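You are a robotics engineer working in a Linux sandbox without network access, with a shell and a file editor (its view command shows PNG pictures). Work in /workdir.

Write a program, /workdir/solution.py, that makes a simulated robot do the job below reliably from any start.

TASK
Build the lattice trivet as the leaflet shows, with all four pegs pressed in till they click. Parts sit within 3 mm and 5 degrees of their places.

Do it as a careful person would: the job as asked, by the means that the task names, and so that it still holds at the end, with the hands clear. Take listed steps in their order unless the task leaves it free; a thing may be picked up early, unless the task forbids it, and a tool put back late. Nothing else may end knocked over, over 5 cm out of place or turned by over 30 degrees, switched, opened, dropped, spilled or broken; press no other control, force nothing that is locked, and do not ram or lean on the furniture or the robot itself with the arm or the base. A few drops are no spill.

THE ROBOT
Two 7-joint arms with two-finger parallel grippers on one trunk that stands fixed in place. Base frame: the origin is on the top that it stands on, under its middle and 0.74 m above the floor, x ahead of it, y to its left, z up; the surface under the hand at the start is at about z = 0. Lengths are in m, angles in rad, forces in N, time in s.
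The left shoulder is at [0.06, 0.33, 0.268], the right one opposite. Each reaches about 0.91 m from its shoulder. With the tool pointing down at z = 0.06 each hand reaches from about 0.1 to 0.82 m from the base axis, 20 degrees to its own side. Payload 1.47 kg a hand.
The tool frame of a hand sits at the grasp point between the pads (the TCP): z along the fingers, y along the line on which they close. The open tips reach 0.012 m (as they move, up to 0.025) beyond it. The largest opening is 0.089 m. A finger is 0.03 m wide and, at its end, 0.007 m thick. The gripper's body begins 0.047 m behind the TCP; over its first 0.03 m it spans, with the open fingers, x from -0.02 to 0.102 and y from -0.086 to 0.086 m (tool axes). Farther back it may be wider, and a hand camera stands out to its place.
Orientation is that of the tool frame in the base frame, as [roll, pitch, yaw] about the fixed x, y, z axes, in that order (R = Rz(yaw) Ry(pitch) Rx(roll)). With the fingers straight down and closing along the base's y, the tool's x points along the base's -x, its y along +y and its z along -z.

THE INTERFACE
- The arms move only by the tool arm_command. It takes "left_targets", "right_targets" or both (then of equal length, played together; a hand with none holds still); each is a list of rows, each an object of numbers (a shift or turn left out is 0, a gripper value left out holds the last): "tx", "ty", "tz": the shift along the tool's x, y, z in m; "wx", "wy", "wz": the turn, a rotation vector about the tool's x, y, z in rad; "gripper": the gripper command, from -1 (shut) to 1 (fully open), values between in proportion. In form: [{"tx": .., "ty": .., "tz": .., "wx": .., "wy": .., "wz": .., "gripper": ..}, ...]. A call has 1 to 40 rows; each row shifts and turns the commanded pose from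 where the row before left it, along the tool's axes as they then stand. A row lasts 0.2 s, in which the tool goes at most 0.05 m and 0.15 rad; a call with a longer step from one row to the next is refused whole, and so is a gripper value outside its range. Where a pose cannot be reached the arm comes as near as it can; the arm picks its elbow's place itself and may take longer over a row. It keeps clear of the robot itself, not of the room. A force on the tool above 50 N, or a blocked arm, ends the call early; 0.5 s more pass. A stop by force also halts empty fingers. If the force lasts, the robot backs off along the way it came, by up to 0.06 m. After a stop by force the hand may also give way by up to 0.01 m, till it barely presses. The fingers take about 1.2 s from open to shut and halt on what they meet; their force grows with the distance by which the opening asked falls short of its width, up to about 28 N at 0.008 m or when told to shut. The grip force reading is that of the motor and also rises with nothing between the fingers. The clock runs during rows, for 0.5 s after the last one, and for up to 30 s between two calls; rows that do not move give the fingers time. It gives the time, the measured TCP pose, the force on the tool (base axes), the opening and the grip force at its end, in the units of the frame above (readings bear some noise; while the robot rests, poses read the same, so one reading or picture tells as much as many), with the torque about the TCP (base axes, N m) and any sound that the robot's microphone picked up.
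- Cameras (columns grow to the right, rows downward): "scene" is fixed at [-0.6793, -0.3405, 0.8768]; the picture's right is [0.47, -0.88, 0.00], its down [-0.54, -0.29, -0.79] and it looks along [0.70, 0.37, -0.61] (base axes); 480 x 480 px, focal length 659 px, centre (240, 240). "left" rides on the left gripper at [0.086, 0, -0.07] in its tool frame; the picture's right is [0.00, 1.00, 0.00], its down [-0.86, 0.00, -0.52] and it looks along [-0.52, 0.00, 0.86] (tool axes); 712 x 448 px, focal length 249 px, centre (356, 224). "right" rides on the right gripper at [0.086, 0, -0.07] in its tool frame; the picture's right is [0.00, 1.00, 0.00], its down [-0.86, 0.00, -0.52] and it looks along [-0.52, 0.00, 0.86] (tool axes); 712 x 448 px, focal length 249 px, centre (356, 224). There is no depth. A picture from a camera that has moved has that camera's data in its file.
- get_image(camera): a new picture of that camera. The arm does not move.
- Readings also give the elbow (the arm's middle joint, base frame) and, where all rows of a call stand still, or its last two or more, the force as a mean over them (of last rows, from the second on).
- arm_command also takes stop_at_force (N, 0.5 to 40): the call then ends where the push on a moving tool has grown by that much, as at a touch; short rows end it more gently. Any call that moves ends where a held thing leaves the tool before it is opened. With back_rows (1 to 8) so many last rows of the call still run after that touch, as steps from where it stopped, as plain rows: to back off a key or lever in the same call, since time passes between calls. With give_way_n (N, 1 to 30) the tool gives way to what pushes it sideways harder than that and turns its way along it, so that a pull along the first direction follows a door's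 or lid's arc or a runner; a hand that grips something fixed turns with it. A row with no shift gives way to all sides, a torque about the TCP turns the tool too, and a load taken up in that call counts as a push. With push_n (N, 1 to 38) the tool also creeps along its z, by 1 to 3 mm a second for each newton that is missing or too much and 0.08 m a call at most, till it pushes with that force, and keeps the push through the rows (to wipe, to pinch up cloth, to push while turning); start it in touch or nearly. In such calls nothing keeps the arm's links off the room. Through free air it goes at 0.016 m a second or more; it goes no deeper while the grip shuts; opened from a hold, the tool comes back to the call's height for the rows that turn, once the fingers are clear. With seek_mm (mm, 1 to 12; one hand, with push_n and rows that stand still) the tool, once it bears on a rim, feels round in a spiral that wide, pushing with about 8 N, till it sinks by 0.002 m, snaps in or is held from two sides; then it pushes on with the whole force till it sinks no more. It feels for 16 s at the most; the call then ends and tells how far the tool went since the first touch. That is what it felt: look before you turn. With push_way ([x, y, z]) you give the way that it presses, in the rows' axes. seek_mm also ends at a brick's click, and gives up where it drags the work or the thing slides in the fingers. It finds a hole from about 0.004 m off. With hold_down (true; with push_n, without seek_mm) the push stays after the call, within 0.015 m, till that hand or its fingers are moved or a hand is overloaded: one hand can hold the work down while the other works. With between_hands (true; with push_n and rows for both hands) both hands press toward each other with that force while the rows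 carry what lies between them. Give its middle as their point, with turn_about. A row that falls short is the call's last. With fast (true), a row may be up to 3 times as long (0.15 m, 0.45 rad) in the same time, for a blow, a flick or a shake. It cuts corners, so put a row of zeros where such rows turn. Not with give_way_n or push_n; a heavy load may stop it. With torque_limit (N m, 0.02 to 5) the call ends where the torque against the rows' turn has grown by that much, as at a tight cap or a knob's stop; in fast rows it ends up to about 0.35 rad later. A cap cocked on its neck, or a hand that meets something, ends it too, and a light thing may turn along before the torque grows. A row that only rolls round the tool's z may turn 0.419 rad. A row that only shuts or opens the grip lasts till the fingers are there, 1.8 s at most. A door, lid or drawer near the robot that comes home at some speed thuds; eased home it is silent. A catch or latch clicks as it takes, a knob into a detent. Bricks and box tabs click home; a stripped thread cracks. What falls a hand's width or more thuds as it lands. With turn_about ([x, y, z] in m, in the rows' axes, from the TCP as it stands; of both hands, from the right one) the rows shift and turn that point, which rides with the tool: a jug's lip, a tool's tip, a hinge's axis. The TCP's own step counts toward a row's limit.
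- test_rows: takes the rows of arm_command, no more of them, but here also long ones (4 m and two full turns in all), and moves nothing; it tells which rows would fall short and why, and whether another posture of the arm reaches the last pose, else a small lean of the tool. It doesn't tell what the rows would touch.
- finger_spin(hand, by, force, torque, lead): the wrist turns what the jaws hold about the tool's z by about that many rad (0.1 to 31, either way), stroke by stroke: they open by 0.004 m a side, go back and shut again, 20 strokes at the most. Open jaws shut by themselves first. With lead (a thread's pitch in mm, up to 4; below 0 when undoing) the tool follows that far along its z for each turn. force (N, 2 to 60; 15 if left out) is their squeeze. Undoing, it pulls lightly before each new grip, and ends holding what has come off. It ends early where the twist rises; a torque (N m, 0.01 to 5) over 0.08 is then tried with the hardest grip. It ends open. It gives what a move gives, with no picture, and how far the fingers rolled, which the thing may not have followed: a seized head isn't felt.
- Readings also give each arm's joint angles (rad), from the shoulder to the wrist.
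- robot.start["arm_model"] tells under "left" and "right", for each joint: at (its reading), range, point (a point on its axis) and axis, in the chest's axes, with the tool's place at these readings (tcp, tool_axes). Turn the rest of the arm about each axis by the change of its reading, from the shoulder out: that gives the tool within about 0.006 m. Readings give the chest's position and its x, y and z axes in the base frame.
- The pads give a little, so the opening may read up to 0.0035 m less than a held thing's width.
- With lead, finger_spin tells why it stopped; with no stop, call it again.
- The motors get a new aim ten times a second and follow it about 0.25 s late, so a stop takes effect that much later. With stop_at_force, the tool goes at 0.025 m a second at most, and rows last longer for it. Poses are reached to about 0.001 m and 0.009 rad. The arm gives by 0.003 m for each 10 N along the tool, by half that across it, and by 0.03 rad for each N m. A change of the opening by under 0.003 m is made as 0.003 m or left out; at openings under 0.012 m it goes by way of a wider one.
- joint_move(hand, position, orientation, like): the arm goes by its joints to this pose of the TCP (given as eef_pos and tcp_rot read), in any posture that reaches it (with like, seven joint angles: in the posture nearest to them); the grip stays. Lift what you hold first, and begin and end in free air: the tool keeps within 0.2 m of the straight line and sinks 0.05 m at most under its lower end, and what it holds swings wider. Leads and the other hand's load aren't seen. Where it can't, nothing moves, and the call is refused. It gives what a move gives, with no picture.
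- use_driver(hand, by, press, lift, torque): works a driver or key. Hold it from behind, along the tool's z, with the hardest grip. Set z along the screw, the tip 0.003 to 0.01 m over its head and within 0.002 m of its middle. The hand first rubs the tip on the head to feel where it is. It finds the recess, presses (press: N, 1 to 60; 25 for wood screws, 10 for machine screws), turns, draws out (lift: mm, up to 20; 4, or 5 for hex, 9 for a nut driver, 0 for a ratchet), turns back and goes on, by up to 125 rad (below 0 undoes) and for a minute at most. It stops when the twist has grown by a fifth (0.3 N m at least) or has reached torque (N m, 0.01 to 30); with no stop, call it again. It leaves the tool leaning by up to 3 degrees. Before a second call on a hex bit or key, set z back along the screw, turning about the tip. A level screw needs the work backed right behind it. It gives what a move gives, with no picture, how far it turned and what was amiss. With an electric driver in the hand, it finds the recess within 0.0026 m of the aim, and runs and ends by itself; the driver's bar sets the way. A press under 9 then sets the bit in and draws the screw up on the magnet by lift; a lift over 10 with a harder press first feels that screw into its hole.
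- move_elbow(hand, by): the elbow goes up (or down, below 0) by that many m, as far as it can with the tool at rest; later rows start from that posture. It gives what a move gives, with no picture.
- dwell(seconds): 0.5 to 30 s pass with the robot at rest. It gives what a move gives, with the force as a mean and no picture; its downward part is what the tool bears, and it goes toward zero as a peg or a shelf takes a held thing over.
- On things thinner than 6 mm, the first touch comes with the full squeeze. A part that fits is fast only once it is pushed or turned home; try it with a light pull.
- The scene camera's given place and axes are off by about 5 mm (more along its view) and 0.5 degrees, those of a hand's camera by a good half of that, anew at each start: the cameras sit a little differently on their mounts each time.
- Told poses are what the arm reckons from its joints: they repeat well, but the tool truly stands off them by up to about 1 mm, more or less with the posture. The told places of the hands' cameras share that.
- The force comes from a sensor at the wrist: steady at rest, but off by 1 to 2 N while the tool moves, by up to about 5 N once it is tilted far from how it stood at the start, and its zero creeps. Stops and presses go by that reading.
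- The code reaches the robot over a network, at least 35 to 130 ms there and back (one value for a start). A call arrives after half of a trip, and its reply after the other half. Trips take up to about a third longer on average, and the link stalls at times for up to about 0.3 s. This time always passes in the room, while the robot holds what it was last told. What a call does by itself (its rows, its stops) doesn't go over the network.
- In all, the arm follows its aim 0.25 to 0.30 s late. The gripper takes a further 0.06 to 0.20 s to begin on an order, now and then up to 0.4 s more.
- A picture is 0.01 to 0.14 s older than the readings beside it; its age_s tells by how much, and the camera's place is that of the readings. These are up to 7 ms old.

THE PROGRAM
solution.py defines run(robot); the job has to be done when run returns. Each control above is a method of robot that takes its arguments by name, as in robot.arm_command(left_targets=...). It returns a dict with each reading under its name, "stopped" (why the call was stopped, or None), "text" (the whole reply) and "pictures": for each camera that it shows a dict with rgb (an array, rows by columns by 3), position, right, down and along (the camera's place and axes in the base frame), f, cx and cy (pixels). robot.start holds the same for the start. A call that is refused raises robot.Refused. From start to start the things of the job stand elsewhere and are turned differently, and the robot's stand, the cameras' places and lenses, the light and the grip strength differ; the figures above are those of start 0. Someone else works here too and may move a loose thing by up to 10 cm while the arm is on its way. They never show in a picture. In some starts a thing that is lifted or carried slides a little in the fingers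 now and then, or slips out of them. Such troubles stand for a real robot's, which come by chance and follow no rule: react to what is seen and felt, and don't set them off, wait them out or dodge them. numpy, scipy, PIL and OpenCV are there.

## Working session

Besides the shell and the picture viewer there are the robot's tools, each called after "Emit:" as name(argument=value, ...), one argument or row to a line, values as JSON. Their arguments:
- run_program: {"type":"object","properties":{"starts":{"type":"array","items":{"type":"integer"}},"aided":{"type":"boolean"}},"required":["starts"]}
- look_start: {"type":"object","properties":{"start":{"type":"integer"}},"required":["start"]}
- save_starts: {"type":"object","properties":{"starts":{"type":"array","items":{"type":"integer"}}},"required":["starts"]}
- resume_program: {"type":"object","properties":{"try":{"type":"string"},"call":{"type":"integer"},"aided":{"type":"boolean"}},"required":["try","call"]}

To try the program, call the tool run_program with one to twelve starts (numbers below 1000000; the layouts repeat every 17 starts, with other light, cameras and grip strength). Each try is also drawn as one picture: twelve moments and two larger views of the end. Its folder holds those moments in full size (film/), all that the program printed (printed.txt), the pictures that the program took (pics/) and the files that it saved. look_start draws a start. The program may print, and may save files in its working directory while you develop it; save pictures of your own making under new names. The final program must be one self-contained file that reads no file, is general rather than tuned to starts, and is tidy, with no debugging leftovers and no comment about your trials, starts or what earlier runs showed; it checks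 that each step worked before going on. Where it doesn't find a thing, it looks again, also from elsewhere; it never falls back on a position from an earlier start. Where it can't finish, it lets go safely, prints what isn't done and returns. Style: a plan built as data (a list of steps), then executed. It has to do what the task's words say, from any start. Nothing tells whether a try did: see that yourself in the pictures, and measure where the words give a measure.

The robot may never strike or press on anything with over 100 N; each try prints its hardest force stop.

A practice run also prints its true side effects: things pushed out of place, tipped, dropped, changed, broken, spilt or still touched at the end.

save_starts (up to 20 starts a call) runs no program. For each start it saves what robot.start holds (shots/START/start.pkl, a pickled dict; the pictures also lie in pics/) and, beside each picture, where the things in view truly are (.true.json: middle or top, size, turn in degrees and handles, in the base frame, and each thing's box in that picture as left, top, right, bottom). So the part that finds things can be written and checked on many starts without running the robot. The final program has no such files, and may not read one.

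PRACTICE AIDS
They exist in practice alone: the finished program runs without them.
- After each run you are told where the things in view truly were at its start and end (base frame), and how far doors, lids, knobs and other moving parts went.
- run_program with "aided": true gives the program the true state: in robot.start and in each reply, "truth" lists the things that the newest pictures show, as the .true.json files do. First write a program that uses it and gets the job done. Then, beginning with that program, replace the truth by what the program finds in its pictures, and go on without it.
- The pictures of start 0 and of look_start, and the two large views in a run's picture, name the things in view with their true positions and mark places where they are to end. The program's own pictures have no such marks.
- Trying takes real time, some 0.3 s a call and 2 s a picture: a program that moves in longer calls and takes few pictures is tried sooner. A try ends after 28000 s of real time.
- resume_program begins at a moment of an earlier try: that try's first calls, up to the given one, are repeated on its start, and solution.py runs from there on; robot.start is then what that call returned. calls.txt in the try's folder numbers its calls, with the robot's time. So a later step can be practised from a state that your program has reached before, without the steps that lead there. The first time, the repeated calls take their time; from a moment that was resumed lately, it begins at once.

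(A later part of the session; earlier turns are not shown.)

Emit:
run_program(
  starts=[109,110,111,112,113,114,115,116],
  aided=true,
)

```text
start 109: the program ran to its end; ended at 1058 s after 851 calls; force stops 0; side effects: none; picture: runs/050_start109/film.png
truly, at the start (base frame, m): trivet frame middle [0.32, 0.134, 0.013], turned -141.0 degrees; dark slat middle [0.42, 0.25, 0.01], turned -40.0 degrees; pale slat middle [0.147, 0.072, 0.01], turned -42.0 degrees; dark slat middle [0.455, 0.269, 0.01], turned -46.0 degrees; pale slat middle [0.208, -0.05, 0.01], turned -50.0 degrees; dark slat middle [0.474, 0.311, 0.01], turned -48.0 degrees; pale slat middle [0.15, -0.048, 0.01], turned -45.0 degrees; dark slat middle [0.606, 0.278, 0.01], turned -42.0 degrees; pale slat middle [0.138, -0.109, 0.01], turned -47.0 degrees; keeper bar middle [0.508, 0.462, 0.005], turned -74.0 degrees; keeper bar middle [0.073, -0.156, 0.005], turned -17.0 degrees; black peg middle [0.445, 0.017, 0.019], turned -147.0 degrees; black peg middle [0.403, -0.01, 0.019], turned -147.0 degrees; black peg middle [0.362, -0.038, 0.019], turned -147.0 degrees; black peg middle [0.32, -0.066, 0.019], turned -147.0 degrees; peg block middle [0.382, -0.024, 0.009], turned -147.0 degrees
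truly, at the end (base frame, m): trivet frame middle [0.321, 0.133, 0.013], turned -140.0 degrees; dark slat middle [0.29, 0.17, 0.016], turned -140.0 degrees; pale slat middle [0.333, 0.143, 0.016], turned -49.0 degrees; dark slat middle [0.31, 0.145, 0.016], turned -140.0 degrees; pale slat middle [0.357, 0.164, 0.016], turned -50.0 degrees; dark slat middle [0.331, 0.121, 0.016], turned 40.0 degrees; pale slat middle [0.309, 0.122, 0.016], turned -49.0 degrees; dark slat middle [0.352, 0.096, 0.016], turned 40.0 degrees; pale slat middle [0.284, 0.102, 0.016], turned -50.0 degrees; keeper bar middle [0.266, 0.199, 0.021], turned 40.0 degrees; keeper bar middle [0.376, 0.068, 0.021], turned -139.0 degrees; black peg middle [0.311, 0.012, 0.021], turned 131.0 degrees; black peg middle [0.442, 0.123, 0.021], turned -106.0 degrees; black peg middle [0.199, 0.143, 0.021], turned -95.0 degrees; black peg middle [0.33, 0.254, 0.021], turned -94.0 degrees; lattice trivet leaflet middle [0.501, -0.144, 0.133], turned -130.0 degrees
start peg 2: chaos
The trivet is built; 4 of its 4 pegs were heard to click.
real 1369 views 109 MB 411 cpu 148

start 110: the program ran to its end; ended at 3055 s after 1865 calls; force stops 0; side effects: none; picture: runs/050_start110/film.png
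truly, at the start (base frame, m): trivet frame middle [0.27, 0.091, 0.013], turned -122.0 degrees; dark slat middle [0.331, 0.252, 0.01], turned -32.0 degrees; pale slat middle [0.175, -0.018, 0.01], turned -46.0 degrees; dark slat middle [0.405, 0.274, 0.01], turned -48.0 degrees; pale slat middle [0.148, -0.049, 0.01], turned -45.0 degrees; dark slat middle [0.495, 0.253, 0.01], turned -44.0 degrees; pale slat middle [0.115, -0.09, 0.01], turned -44.0 degrees; dark slat middle [0.537, 0.261, 0.01], turned -42.0 degrees; pale slat middle [0.101, -0.161, 0.01], turned -39.0 degrees; keeper bar middle [0.636, 0.249, 0.005], turned -32.0 degrees; keeper bar middle [0.064, -0.218, 0.005], turned -47.0 degrees; black peg middle [0.406, -0.021, 0.019], turned -132.0 degrees; black peg middle [0.372, -0.058, 0.019], turned -132.0 degrees; black peg middle [0.339, -0.095, 0.019], turned -132.0 degrees; black peg middle [0.305, -0.132, 0.019], turned -132.0 degrees; lattice trivet leaflet middle [0.521, -0.15, 0.133], turned -135.0 degrees
truly, at the end (base frame, m): trivet frame middle [0.272, 0.09, 0.013], turned -122.0 degrees; dark slat middle [0.313, 0.064, 0.016], turned -122.0 degrees; pale slat middle [0.247, 0.049, 0.016], turned -32.0 degrees; dark slat middle [0.286, 0.081, 0.016], turned -122.0 degrees; pale slat middle [0.264, 0.076, 0.016], turned -32.0 degrees; dark slat middle [0.259, 0.098, 0.016], turned -122.0 degrees; pale slat middle [0.281, 0.103, 0.016], turned -32.0 degrees; dark slat middle [0.231, 0.115, 0.016], turned -122.0 degrees; pale slat middle [0.297, 0.131, 0.016], turned 148.0 degrees; keeper bar middle [0.346, 0.045, 0.021], turned -122.0 degrees; keeper bar middle [0.199, 0.135, 0.021], turned 58.0 degrees; black peg middle [0.28,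 0.161, 0.015], turned 76.0 degrees; black peg middle [0.154, 0.062, 0.028], turned -160.0 degrees; black peg middle [0.301, -0.029, 0.027], turned -122.0 degrees; black peg middle [0.391, 0.118, 0.027], turned 9.0 degrees; lattice trivet leaflet middle [0.521, -0.15, 0.133], turned -135.0 degrees
lay keeper 2: the fingers did not close on the part
start peg 1: chaos
start peg 1: chaos
clear up: the part is not where it was
start peg 4: chaos
start peg 4: no hand can carry the part
start peg 4: no hand can carry the part
start peg 4: no hand can carry the part
start peg 4: no hand can carry the part
Not done: start peg 4, press in peg 1, press in peg 2, press in peg 3, press in peg 4, check the trivet, stand back
real 3694 views 379 MB 552 cpu 868

start 111: the program ran to its end; ended at 1828 s after 1254 calls; force stops 0; side effects: none; picture: runs/050_start111/film.png
truly, at the start (base frame, m): trivet frame middle [0.263, 0.107, 0.013], turned -127.0 degrees; dark slat middle [0.339, 0.242, 0.01], turned -30.0 degrees; pale slat middle [0.183, -0.014, 0.01], turned -38.0 degrees; dark slat middle [0.485, 0.179, 0.01], turned -39.0 degrees; pale slat middle [0.146, -0.037, 0.01], turned -47.0 degrees; dark slat middle [0.464, 0.256, 0.01], turned -48.0 degrees; pale slat middle [0.121, -0.102, 0.01], turned -44.0 degrees; dark slat middle [0.449, 0.355, 0.01], turned -48.0 degrees; pale slat middle [0.093, -0.125, 0.01], turned -43.0 degrees; keeper bar middle [0.583, 0.341, 0.005], turned -23.0 degrees; keeper bar middle [-0.01, -0.097, 0.005], turned -44.0 degrees; black peg middle [0.391, -0.015, 0.019], turned -137.0 degrees; black peg middle [0.354, -0.049, 0.019], turned -137.0 degrees; black peg middle [0.317, -0.083, 0.019], turned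 -137.0 degrees; black peg middle [0.281, -0.117, 0.019], turned -137.0 degrees; lattice trivet leaflet middle [0.552, -0.087, 0.133], turned -140.0 degrees
truly, at the end (base frame, m): trivet frame middle [0.267, 0.109, 0.013], turned -127.0 degrees; dark slat middle [0.305, 0.08, 0.016], turned -127.0 degrees; pale slat middle [0.238, 0.071, 0.016], turned -37.0 degrees; dark slat middle [0.28, 0.099, 0.016], turned -127.0 degrees; pale slat middle [0.257, 0.096, 0.016], turned -37.0 degrees; dark slat middle [0.255, 0.118, 0.016], turned -127.0 degrees; pale slat middle [0.277, 0.121, 0.016], turned -37.0 degrees; dark slat middle [0.229, 0.138, 0.016], turned 52.0 degrees; pale slat middle [0.296, 0.147, 0.016], turned -37.0 degrees; keeper bar middle [0.336, 0.056, 0.021], turned -127.0 degrees; keeper bar middle [0.199, 0.162, 0.021], turned -127.0 degrees; black peg middle [0.283, -0.012, 0.028], turned -128.0 degrees; black peg middle [0.27, -0.127, 0.033], turned 27.0 degrees; black peg middle [0.313, -0.088, 0.019], turned -137.0 degrees; black peg middle [0.388, 0.125, 0.028], turned -128.0 degrees; peg block middle [0.332, -0.071, 0.009], turned -137.0 degrees
lay keeper 1: chaos
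start peg 3: chaos
clear up: the fingers met something beside the part
start peg 3: chaos
clear up: the part had to be pushed free
clear up: the part had to be pushed free
clear up: the peg does not go into its block
clear up: the peg does not go into its block
clear up: the peg does not go into its block
clear up: the peg does not go into its block
Not done: clear up, start peg 3, start peg 4, press in peg 1, press in peg 2, press in peg 3, press in peg 4, check the trivet, stand back
real 2303 views 191 MB 453 cpu 394

start 112: the program ran to its end; ended at 3324 s after 1959 calls; force stops 0; side effects: none; picture: runs/050_start112/film.png
truly, at the start (base frame, m): trivet frame middle [0.3, 0.1, 0.013], turned -123.0 degrees; dark slat middle [0.403, 0.2, 0.01], turned -44.0 degrees; pale slat middle [0.215, -0.017, 0.01], turned -38.0 degrees; dark slat middle [0.454, 0.211, 0.01], turned -45.0 degrees; pale slat middle [0.147, -0.019, 0.01], turned -47.0 degrees; dark slat middle [0.504, 0.227, 0.01], turned -41.0 degrees; pale slat middle [0.136, -0.077, 0.01], turned -49.0 degrees; dark slat middle [0.555, 0.246, 0.01], turned -37.0 degrees; pale slat middle [0.135, -0.136, 0.01], turned -41.0 degrees; keeper bar middle [0.595, 0.287, 0.005], turned -56.0 degrees; keeper bar middle [0.085, -0.185, 0.005], turned -36.0 degrees; black peg middle [0.475, 0.066, 0.019], turned -136.0 degrees; black peg middle [0.438, 0.032, 0.019], turned -136.0 degrees; black peg middle [0.402, -0.003, 0.019], turned -136.0 degrees; black peg middle [0.366, -0.037, 0.019], turned -136.0 degrees; lattice trivet leaflet middle [0.545, -0.08, 0.133], turned -138.0 degrees
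truly, at the end (base frame, m): trivet frame middle [0.299, 0.101, 0.013], turned -123.0 degrees; dark slat middle [0.339, 0.075, 0.016], turned -123.0 degrees; pale slat middle [0.273, 0.06, 0.016], turned -32.0 degrees; dark slat middle [0.312, 0.092, 0.016], turned -123.0 degrees; pale slat middle [0.29, 0.087, 0.016], turned -33.0 degrees; dark slat middle [0.285, 0.11, 0.016], turned -123.0 degrees; pale slat middle [0.307, 0.114, 0.016], turned 147.0 degrees; dark slat middle [0.258, 0.127, 0.016], turned -123.0 degrees; pale slat middle [0.325, 0.141, 0.016], turned -33.0 degrees; keeper bar middle [0.372, 0.054, 0.021], turned -123.0 degrees; keeper bar middle [0.226, 0.147, 0.021], turned 57.0 degrees; black peg middle [0.309, 0.188, 0.032], turned -129.0 degrees; black peg middle [0.326, -0.019, 0.032], turned -152.0 degrees; black peg middle [0.18, 0.075, 0.027], turned 103.0 degrees; black peg middle [0.418, 0.127, 0.027], turned -33.0 degrees; lattice trivet leaflet middle [0.545, -0.08, 0.133], turned -138.0 degrees
lay pale slat 3: chaos
clear up: the fingers did not close on the part
lay keeper 1: chaos
start peg 1: chaos
start peg 4: chaos
clear up: the part is not where it was
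start peg 4: no hand can carry the part
start peg 4: no hand can carry the part
start peg 4: no hand can carry the part
start peg 4: no hand can carry the part
Not done: start peg 4, press in peg 1, press in peg 2, press in peg 3, press in peg 4, check the trivet, stand back
real 3873 views 430 MB 557 cpu 999

start 113: the program ran to its end; ended at 1418 s after 1148 calls; force stops 0; side effects: none; picture: runs/050_start113/film.png
truly, at the start (base frame, m): trivet frame middle [0.301, 0.151, 0.013], turned -136.0 degrees; dark slat middle [0.413, 0.247, 0.01], turned -49.0 degrees; pale slat middle [0.204, 0.056, 0.01], turned -35.0 degrees; dark slat middle [0.393, 0.338, 0.01], turned -49.0 degrees; pale slat middle [0.217, -0.038, 0.01], turned -40.0 degrees; dark slat middle [0.553, 0.213, 0.01], turned -18.0 degrees; pale slat middle [0.177, -0.074, 0.01], turned -42.0 degrees; dark slat middle [0.532, 0.323, 0.01], turned -45.0 degrees; pale slat middle [0.131, -0.07, 0.01], turned -44.0 degrees; keeper bar middle [0.598, 0.356, 0.005], turned -25.0 degrees; keeper bar middle [0.163, -0.166, 0.005], turned -43.0 degrees; black peg middle [0.455, 0.081, 0.019], turned -136.0 degrees; black peg middle [0.42, 0.046, 0.019], turned -136.0 degrees; black peg middle [0.384, 0.011, 0.019], turned -136.0 degrees; black peg middle [0.348, -0.023, 0.019], turned -136.0 degrees; lattice trivet leaflet middle [0.574, -0.06, 0.133], turned -138.0 degrees
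truly, at the end (base frame, m): trivet frame middle [0.301, 0.147, 0.013], turned -135.0 degrees; dark slat middle [0.335, 0.114, 0.016], turned -135.0 degrees; pale slat middle [0.267, 0.114, 0.016], turned -45.0 degrees; dark slat middle [0.312, 0.137, 0.016], turned -135.0 degrees; pale slat middle [0.29, 0.137, 0.016], turned -45.0 degrees; dark slat middle [0.289, 0.159, 0.016], turned 45.0 degrees; pale slat middle [0.312, 0.159, 0.016], turned -45.0 degrees; dark slat middle [0.267, 0.182, 0.016], turned -135.0 degrees; pale slat middle [0.335, 0.182, 0.016], turned -45.0 degrees; keeper bar middle [0.24, 0.209, 0.021], turned -135.0 degrees; keeper bar middle [0.362, 0.087, 0.021], turned 45.0 degrees; black peg middle [0.179, 0.147, 0.021], turned -90.0 degrees; black peg middle [0.422, 0.148, 0.021], turned -135.0 degrees; black peg middle [0.301, 0.026, 0.021], turned -135.0 degrees; black peg middle [0.301, 0.269, 0.021], turned 45.0 degrees; lattice trivet leaflet middle [0.574, -0.06, 0.133], turned -138.0 degrees
lay dark slat 4: chaos
start peg 4: chaos
start peg 4: chaos
The trivet is built; 4 of its 4 pegs were heard to click.
real 2001 views 158 MB 441 cpu 255

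start 114: the program ran to its end; ended at 1262 s after 1063 calls; force stops 0; side effects: none; picture: runs/050_start114/film.png
truly, at the start (base frame, m): trivet frame middle [0.207, 0.188, 0.013], turned -90.0 degrees; dark slat middle [0.232, 0.355, 0.01], turned -14.0 degrees; pale slat middle [0.201, 0.059, 0.01], turned 3.0 degrees; dark slat middle [0.199, 0.429, 0.01], turned -4.0 degrees; pale slat middle [0.199, 0.02, 0.01], turned -3.0 degrees; dark slat middle [0.175, 0.473, 0.01], turned -4.0 degrees; pale slat middle [0.178, -0.02, 0.01], turned 4.0 degrees; dark slat middle [0.193, 0.503, 0.01], turned 0.0 degrees; pale slat middle [0.168, -0.066, 0.01], turned -2.0 degrees; keeper bar middle [0.125, 0.573, 0.005], turned -24.0 degrees; keeper bar middle [0.109, -0.153, 0.005], turned -25.0 degrees; black peg middle [0.356, 0.193, 0.019], turned -84.0 degrees; black peg middle [0.361, 0.143, 0.019], turned -84.0 degrees; black peg middle [0.366, 0.094, 0.019], turned -84.0 degrees; black peg middle [0.371, 0.044, 0.019], turned -84.0 degrees; lattice trivet leaflet middle [0.507, 0.225, 0.133], turned -88.0 degrees
truly, at the end (base frame, m): trivet frame middle [0.226, 0.071, 0.013], turned -82.0 degrees; dark slat middle [0.273, 0.078, 0.016], turned -82.0 degrees; pale slat middle [0.219, 0.119, 0.016], turned 8.0 degrees; dark slat middle [0.21, 0.069, 0.016], turned 98.0 degrees; pale slat middle [0.223, 0.087, 0.016], turned 8.0 degrees; dark slat middle [0.178, 0.065, 0.016], turned 98.0 degrees; pale slat middle [0.228, 0.055, 0.016], turned 8.0 degrees; dark slat middle [0.242, 0.073, 0.016], turned -82.0 degrees; pale slat middle [0.233, 0.024, 0.016], turned 8.0 degrees; keeper bar middle [0.141, 0.06, 0.021], turned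 98.0 degrees; keeper bar middle [0.311, 0.083, 0.021], turned -82.0 degrees; black peg middle [0.323, -0.002, 0.021], turned -37.0 degrees; black peg middle [0.299, 0.168, 0.021], turned -37.0 degrees; black peg middle [0.128, 0.144, 0.021], turned -172.0 degrees; black peg middle [0.152, -0.026, 0.021], turned 53.0 degrees
The trivet is built; 4 of its 4 pegs were heard to click.
real 1613 views 122 MB 412 cpu 169

start 115: the program ran to its end; ended at 1763 s after 1286 calls; force stops 0; side effects: none; picture: runs/050_start115/film.png
truly, at the start (base frame, m): trivet frame middle [0.267, 0.162, 0.013], turned -124.0 degrees; dark slat middle [0.385, 0.265, 0.01], turned -52.0 degrees; pale slat middle [0.146, 0.08, 0.01], turned -41.0 degrees; dark slat middle [0.364, 0.349, 0.01], turned -45.0 degrees; pale slat middle [0.159, 0.003, 0.01], turned -47.0 degrees; dark slat middle [0.445, 0.354, 0.01], turned -43.0 degrees; pale slat middle [0.107, 0.002, 0.01], turned -46.0 degrees; dark slat middle [0.446, 0.406, 0.01], turned -45.0 degrees; pale slat middle [0.147, -0.1, 0.01], turned -51.0 degrees; keeper bar middle [0.516, 0.456, 0.005], turned -32.0 degrees; keeper bar middle [0.136, -0.158, 0.005], turned -48.0 degrees; black peg middle [0.464, 0.128, 0.019], turned -136.0 degrees; black peg middle [0.428, 0.093, 0.019], turned -136.0 degrees; black peg middle [0.392, 0.058, 0.019], turned -136.0 degrees; black peg middle [0.356, 0.023, 0.019], turned -136.0 degrees; lattice trivet leaflet middle [0.527, -0.054, 0.133], turned -131.0 degrees
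truly, at the end (base frame, m): trivet frame middle [0.287, 0.146, 0.013], turned -134.0 degrees; dark slat middle [0.252, 0.18, 0.016], turned -134.0 degrees; pale slat middle [0.32, 0.181, 0.016], turned -44.0 degrees; dark slat middle [0.275, 0.158, 0.016], turned 46.0 degrees; pale slat middle [0.298, 0.158, 0.016], turned -44.0 degrees; dark slat middle [0.322, 0.113, 0.016], turned -134.0 degrees; pale slat middle [0.253, 0.112, 0.016], turned 136.0 degrees; dark slat middle [0.298, 0.135, 0.016], turned 46.0 degrees; pale slat middle [0.276, 0.135, 0.016], turned -44.0 degrees; keeper bar middle [0.349, 0.087, 0.021], turned 46.0 degrees; keeper bar middle [0.226, 0.206, 0.021], turned -134.0 degrees; black peg middle [0.285, 0.268, 0.021], turned -89.0 degrees; black peg middle [0.165, 0.144, 0.021], turned -89.0 degrees; black peg middle [0.408, 0.148, 0.021], turned -179.0 degrees; black peg middle [0.289, 0.025, 0.021], turned 135.0 degrees; lattice trivet leaflet middle [0.527, -0.054, 0.133], turned -131.0 degrees
lay dark slat 2: chaos
lay pale slat 4: the left arm stopped in row 3 (left hand): the held thing left the tool; the commanded pose is now the measured one
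lay keeper 2: chaos
start peg 3: chaos
clear up: the part had to be pushed free
clear up: the part had to be pushed free
The trivet is built; 4 of its 4 pegs were heard to click.
real 2436 views 200 MB 440 cpu 390

start 116: the program ran to its end; ended at 1970 s after 1387 calls; force stops 0; side effects: none; picture: runs/050_start116/film.png
truly, at the start (base frame, m): trivet frame middle [0.305, 0.154, 0.013], turned -150.0 degrees; dark slat middle [0.412, 0.25, 0.01], turned -41.0 degrees; pale slat middle [0.236, 0.02, 0.01], turned -45.0 degrees; dark slat middle [0.422, 0.305, 0.01], turned -52.0 degrees; pale slat middle [0.183, -0.005, 0.01], turned -47.0 degrees; dark slat middle [0.523, 0.284, 0.01], turned -51.0 degrees; pale slat middle [0.087, 0.029, 0.01], turned -47.0 degrees; dark slat middle [0.611, 0.283, 0.01], turned -34.0 degrees; pale slat middle [0.192, -0.145, 0.01], turned -39.0 degrees; keeper bar middle [0.592, 0.404, 0.005], turned -29.0 degrees; keeper bar middle [0.089, -0.179, 0.005], turned -78.0 degrees; black peg middle [0.535, 0.146, 0.019], turned -131.0 degrees; black peg middle [0.503, 0.108, 0.019], turned -131.0 degrees; black peg middle [0.47, 0.07, 0.019], turned -131.0 degrees; black peg middle [0.438, 0.032, 0.019], turned -131.0 degrees; peg block middle [0.486, 0.089, 0.009], turned -131.0 degrees
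truly, at the end (base frame, m): trivet frame middle [0.317, 0.134, 0.013], turned -144.0 degrees; dark slat middle [0.288, 0.173, 0.016], turned -144.0 degrees; pale slat middle [0.356, 0.162, 0.016], turned -54.0 degrees; dark slat middle [0.307, 0.147, 0.016], turned 36.0 degrees; pale slat middle [0.329, 0.144, 0.016], turned -54.0 degrees; dark slat middle [0.326, 0.121, 0.016], turned -144.0 degrees; pale slat middle [0.278, 0.105, 0.016], turned 126.0 degrees; dark slat middle [0.345, 0.095, 0.016], turned 36.0 degrees; pale slat middle [0.304, 0.125, 0.016], turned 126.0 degrees; keeper bar middle [0.266, 0.204, 0.021], turned -144.0 degrees; keeper bar middle [0.368, 0.065, 0.021], turned -144.0 degrees; black peg middle [0.335, 0.254, 0.021], turned -99.0 degrees; black peg middle [0.197, 0.152, 0.021], turned -99.0 degrees; black peg middle [0.437, 0.116, 0.021], turned -143.0 degrees; black peg middle [0.298, 0.014, 0.021], turned -143.0 degrees; lattice trivet leaflet middle [0.496, -0.151, 0.133], turned -139.0 degrees
lay dark slat 3: chaos
lay pale slat 3: chaos
lay keeper 1: the left arm stopped (left hand): the held thing left the tool; the commanded pose is now the measured one
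lay keeper 1: chaos
lay keeper 1: the right arm fell short
lay keeper 1: chaos
lay keeper 2: the part has turned in the fingers
The trivet is built; 4 of its 4 pegs were heard to click.
real 2637 views 217 MB 425 cpu 426
```

```bash
cd /workdir; python final.py; cmp solution.py old/final_v2.py && echo same; echo 111; grep -A400 "STEP start peg 3" runs/050_start111/log.txt | grep -v "jump\|in place\|stray\|refind\|frame \|plan" | cut -c1-135 | tail -52
```

```text
2191 lines
same
111
[178|1075] STEP clear up6
[179|1081] see peg 0.6768 [-0.35  0.04 -0.2  -5.18 -4.77 -0.  ] 3.681
[179|1086] grip 15.2 [ 0.24 -0.59 -0.48 -1.68  1.14 -1.88]
[180|1089] held (0.82, 62) [ 0.09  0.49 -0.3   0.07  0.19 -0.  ] 15.2 T[ 1. -0.  0.] tilt 76
[181|1095] held (0.85, 62) [-0.23  0.02 -0.19 -0.28 -0.57 -0.  ] 15.2 T[ 1. -0.  1.] tilt 76
[181|1098] put away [-0.93  0.04  0.03 -3.23 -1.17  0.71] [-0.1  0.2 -0.5]
[182|1109] see peg 0.6979 [ -0.09  -1.35   0.54  34.54 -18.07   0.03] 2.812
[182|1114] grip 14.8 [-0.46 -0.25 -0.17  1.17 -3.08  1.08]
[183|1117] held (0.63, 63) [-0.72  0.8   0.07  0.4  -0.34  0.  ] 14.8 T[ 1. -1. -1.] tilt 77
[184|1124] SLID (0.67, 63)
[184|1124] held (0.89, 61) [ -5.4    0.07   1.59   0.94 -25.14   0.11] 14.8 T[ 7. -0. -2.] tilt 2
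[184|1124] block 0.8854 [ 0.11 -0.52 -0.36 -2.68  2.12 -2.27]
[184|1127] put away [-0.08 -0.08 16.4   4.16 -0.11  0.63] [-0.2  0.  -0.3]
[184|1131] put away [ 0.    0.13 16.2   4.16 -0.11  0.63] [-0.3  0.3 -0.4]
[184|1135] put away [-0.47 -0.4  16.29  4.16 -0.11  0.63] [ 0.1  0.6 -0.5]
[184|1139] put away [ 0.52 -0.33 15.51  4.16 -0.11  0.63] [ 0.   0.3 -1. ]
[184|1143] put away [ 0.13 -0.19 16.29  4.16 -0.11  0.63] [ 0.1  0.6 -0.5]
[184|1143] TROUBLE the peg does not go into its block 
[184|1143] STEP recover6
[186|1151] held (0.75, 61) [-0.07 -0.03 -0.15  0.91  0.34 -0.  ] 14.4 T[ 7. -0. -1.] tilt 2
[186|1151] block 1 [-1.78 -0.37  0.56 -0.03  0.98  7.09]
[186|1154] put away [-0.27  0.01 15.51  1.02 -2.86 -0.72] [ 0.5  0.2 -0.1]
[186|1158] put away [ 0.09  0.3  15.51  1.02 -2.86 -0.72] [ 0.   0.4 -0.1]
[186|1162] put away [ 0.57 -0.19 15.6   0.86 -2.86 -1.83] [ 0.1  0.2 -0.3]
[186|1166] put away [ 0.02 -0.2  14.4   0.04 -1.86 -2.38] [ 0.2  0.2 -0.9]
[186|1170] put away [ 0.41 -0.24 15.6   1.02 -2.86 -0.72] [ 0.4  0.  -0.3]
[186|1170] TROUBLE the peg does not go into its block 
[186|1170] STEP recover7
[188|1178] held (0.75, 61) [ 0.   -0.03 -0.01  0.91  0.37 -0.  ] 14.4 T[ 7. -2. -2.] tilt 2
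[188|1178] block 0.9814 [-0.05 -0.31 -0.37 -0.12  1.36  1.63]
[188|1181] put away [ 0.07 -0.55 16.08  1.09 -3.5  -2.91] [ 0.3  0.3 -0.6]
[188|1185] put away [ 0.11 -0.15 16.06  0.94 -2.5  -4.01] [ 0.1  0.3 -0.1]
[188|1189] put away [-0.35 -0.25 15.96  1.77 -2.5  -2.46] [ 0.4  0.4 -0.5]
[188|1193] put away [-0.29 -0.3  14.24  0.94 -0.5  -3.02] [ 0.3  0.2 -1.3]
[188|1197] put away [ 0.1  -0.3  16.07  1.77 -3.5  -2.45] [ 0.4  0.1 -0.7]
[188|1197] TROUBLE the peg does not go into its block 
[188|1197] STEP recover8
[190|1205] held (0.74, 61) [ 0.07 -0.02 -0.02  0.55  0.61 -0.  ] 14.4 T[ 7. -1. -1.] tilt 2
[190|1205] block 0.9937 [-0.51  0.38  0.25  0.32  0.44 -1.01]
[190|1208] put away [ 0.01  0.06 15.7   2.47 -1.89 -2.34] [ 0.3  0.3 -0.3]
[190|1212] put away [-0.03 -0.42 15.7   1.48 -1.89 -3.  ] [ 0.1  0.4 -0.2]
[190|1216] put away [ 0.27  0.26 15.7   1.49 -1.89 -2.  ] [ 0.1  0.2 -0.5]
[190|1220] put away [-0.12 -0.29 13.69  1.49 -0.89 -3.  ] [ 0.4  0.1 -1. ]
[190|1224] put away [ 0.19 -0.12 15.6   2.47 -1.89 -1.34] [ 0.2  0.1 -0.4]
[190|1224] TROUBLE the peg does not go into its block 
[191|1231] held (0.72, 61) [-0.06  0.   -0.04  0.24  0.64  0.  ] 14.4 T[ 6. -1. -2.] tilt 2
[191|1231] block 1 [-1.28 -0.26  0.07 -0.07  1.92 -1.74]
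[191|1234] put away [ 0.11  0.1  15.61  1.73 -2.24 -0.25] [ 0.1  0.1 -0.4]
[191|1238] put away [ 0.27  0.06 15.51  2.56 -2.24  0.31] [0.1 0.6 0. ]
[191|1242] put away [-0.29 -0.15 15.69  2.56 -1.24  0.31] [ 0.1  0.  -0.2]
[191|1246] put away [ 0.34 -0.37 14.3   2.56 -1.24  0.31] [ 0.1  0.3 -1. ]
[191|1250] put away [ 0.65 -0.11 15.4   2.71 -2.25 -0.59] [-0.1  0.1 -0.2]
```

```bash
cd /workdir; echo 112; grep -A900 "CHAOS peg" runs/050_start112/log.txt | grep -A900 "STEP start peg 4" | grep -v "jump\|in place\|stray\|refind\|frame \|plan" | cut -c1-135 | head -30
```

```text
112
[147|937] STEP start peg 4
[148|948] see peg 0.8077 [ 0.04 -0.11  0.   -0.01  0.   -0.  ] 4.276
[148|953] grip 15.7 [ 0.03  0.07 -0.35 -1.59  0.   -1.45]
[149|956] held (0.31, 64) [-0.49 -1.53  0.04 -2.24 -0.05 -0.  ] 15.7 T[-1.  0. -0.] tilt 10
[149|958] CHAOS peg 0.7297 -18.93 [322.42 181.98  77.11]
[149|960] TROUBLE chaos 
[149|960] STEP recover4
[161|1001] hunt peg 0.6573 0 [310.49 187.28  32.65] 83.87 T[1. 0. 2.] tilt 76
[164|1010] hunt peg 0.4128 0 [309.45 187.94  32.88] 76.74 T[1. 0. 0.] tilt 76
[164|1010] found True {'peg': 1} []
[167|1020] found True {'peg': 1} []
[170|1030] found True {'peg': 1} []
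[173|1040] found True {'peg': 1} []
[176|1050] found True {'peg': 1} []
[179|1059] hunt peg 0.7709 0 [309.37 187.72  33.52] 80.37 T[2. 0. 0.] tilt 76
[182|1068] hunt peg 0.4115 0 [309.66 187.81  32.9 ] 76.81 T[1. 0. 0.] tilt 76
[185|1078] hunt peg 0.4009 0 [310.22 173.54  14.47] 130.5 T[-12. -14. -13.] tilt 76
[188|1088] hunt peg 0.5576 0 [309.4  187.97  32.79] 75.82 T[1. 0. 0.] tilt 76
[188|1088] STEP clear up5
[189|1094] see peg 0.4495 [-0.36 -0.17 -1.07 -0.41  0.67 -0.  ] 29.2
[189|1094] TROUBLE the part is not where it was 
[189|1094] STEP recover5
[201|1135] hunt peg 0.5512 0 [309.16 188.18  33.16] 76.38 T[ 1.  0. -0.] tilt 76
[204|1144] hunt peg 0.3594 0 [309.37 188.17  32.85] 75.88 T[ 1.  0. -0.] tilt 76
[204|1144] found True {'peg': 1} []
[207|1154] found True {'peg': 1} []
[210|1164] found True {'peg': 1} []
[213|1174] found True {'peg': 1} []
[216|1184] found True {'peg': 1} []
[219|1193] hunt peg 0.7775 0 [309.65 187.88  33.31] 79.72 T[1. 0. 0.] tilt 76
```

```bash
cd /workdir; wc -l src/*.py solution.py; cmp solution.py old/final_v2.py && echo same; ls runs | tail -12
```

```text
   246 src/a_geometry.py
   249 src/b_vision.py
   194 src/c_finding.py
   133 src/c_strays.py
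   158 src/d_kinematics.py
   170 src/e_arm.py
  1075 src/f_job.py
   119 src/z_dev.py
  2190 solution.py
  4534 total
same
049_start105
049_start106
049_start107
049_start108
050_start109
050_start110
050_start111
050_start112
050_start113
050_start114
050_start115
050_start116
```

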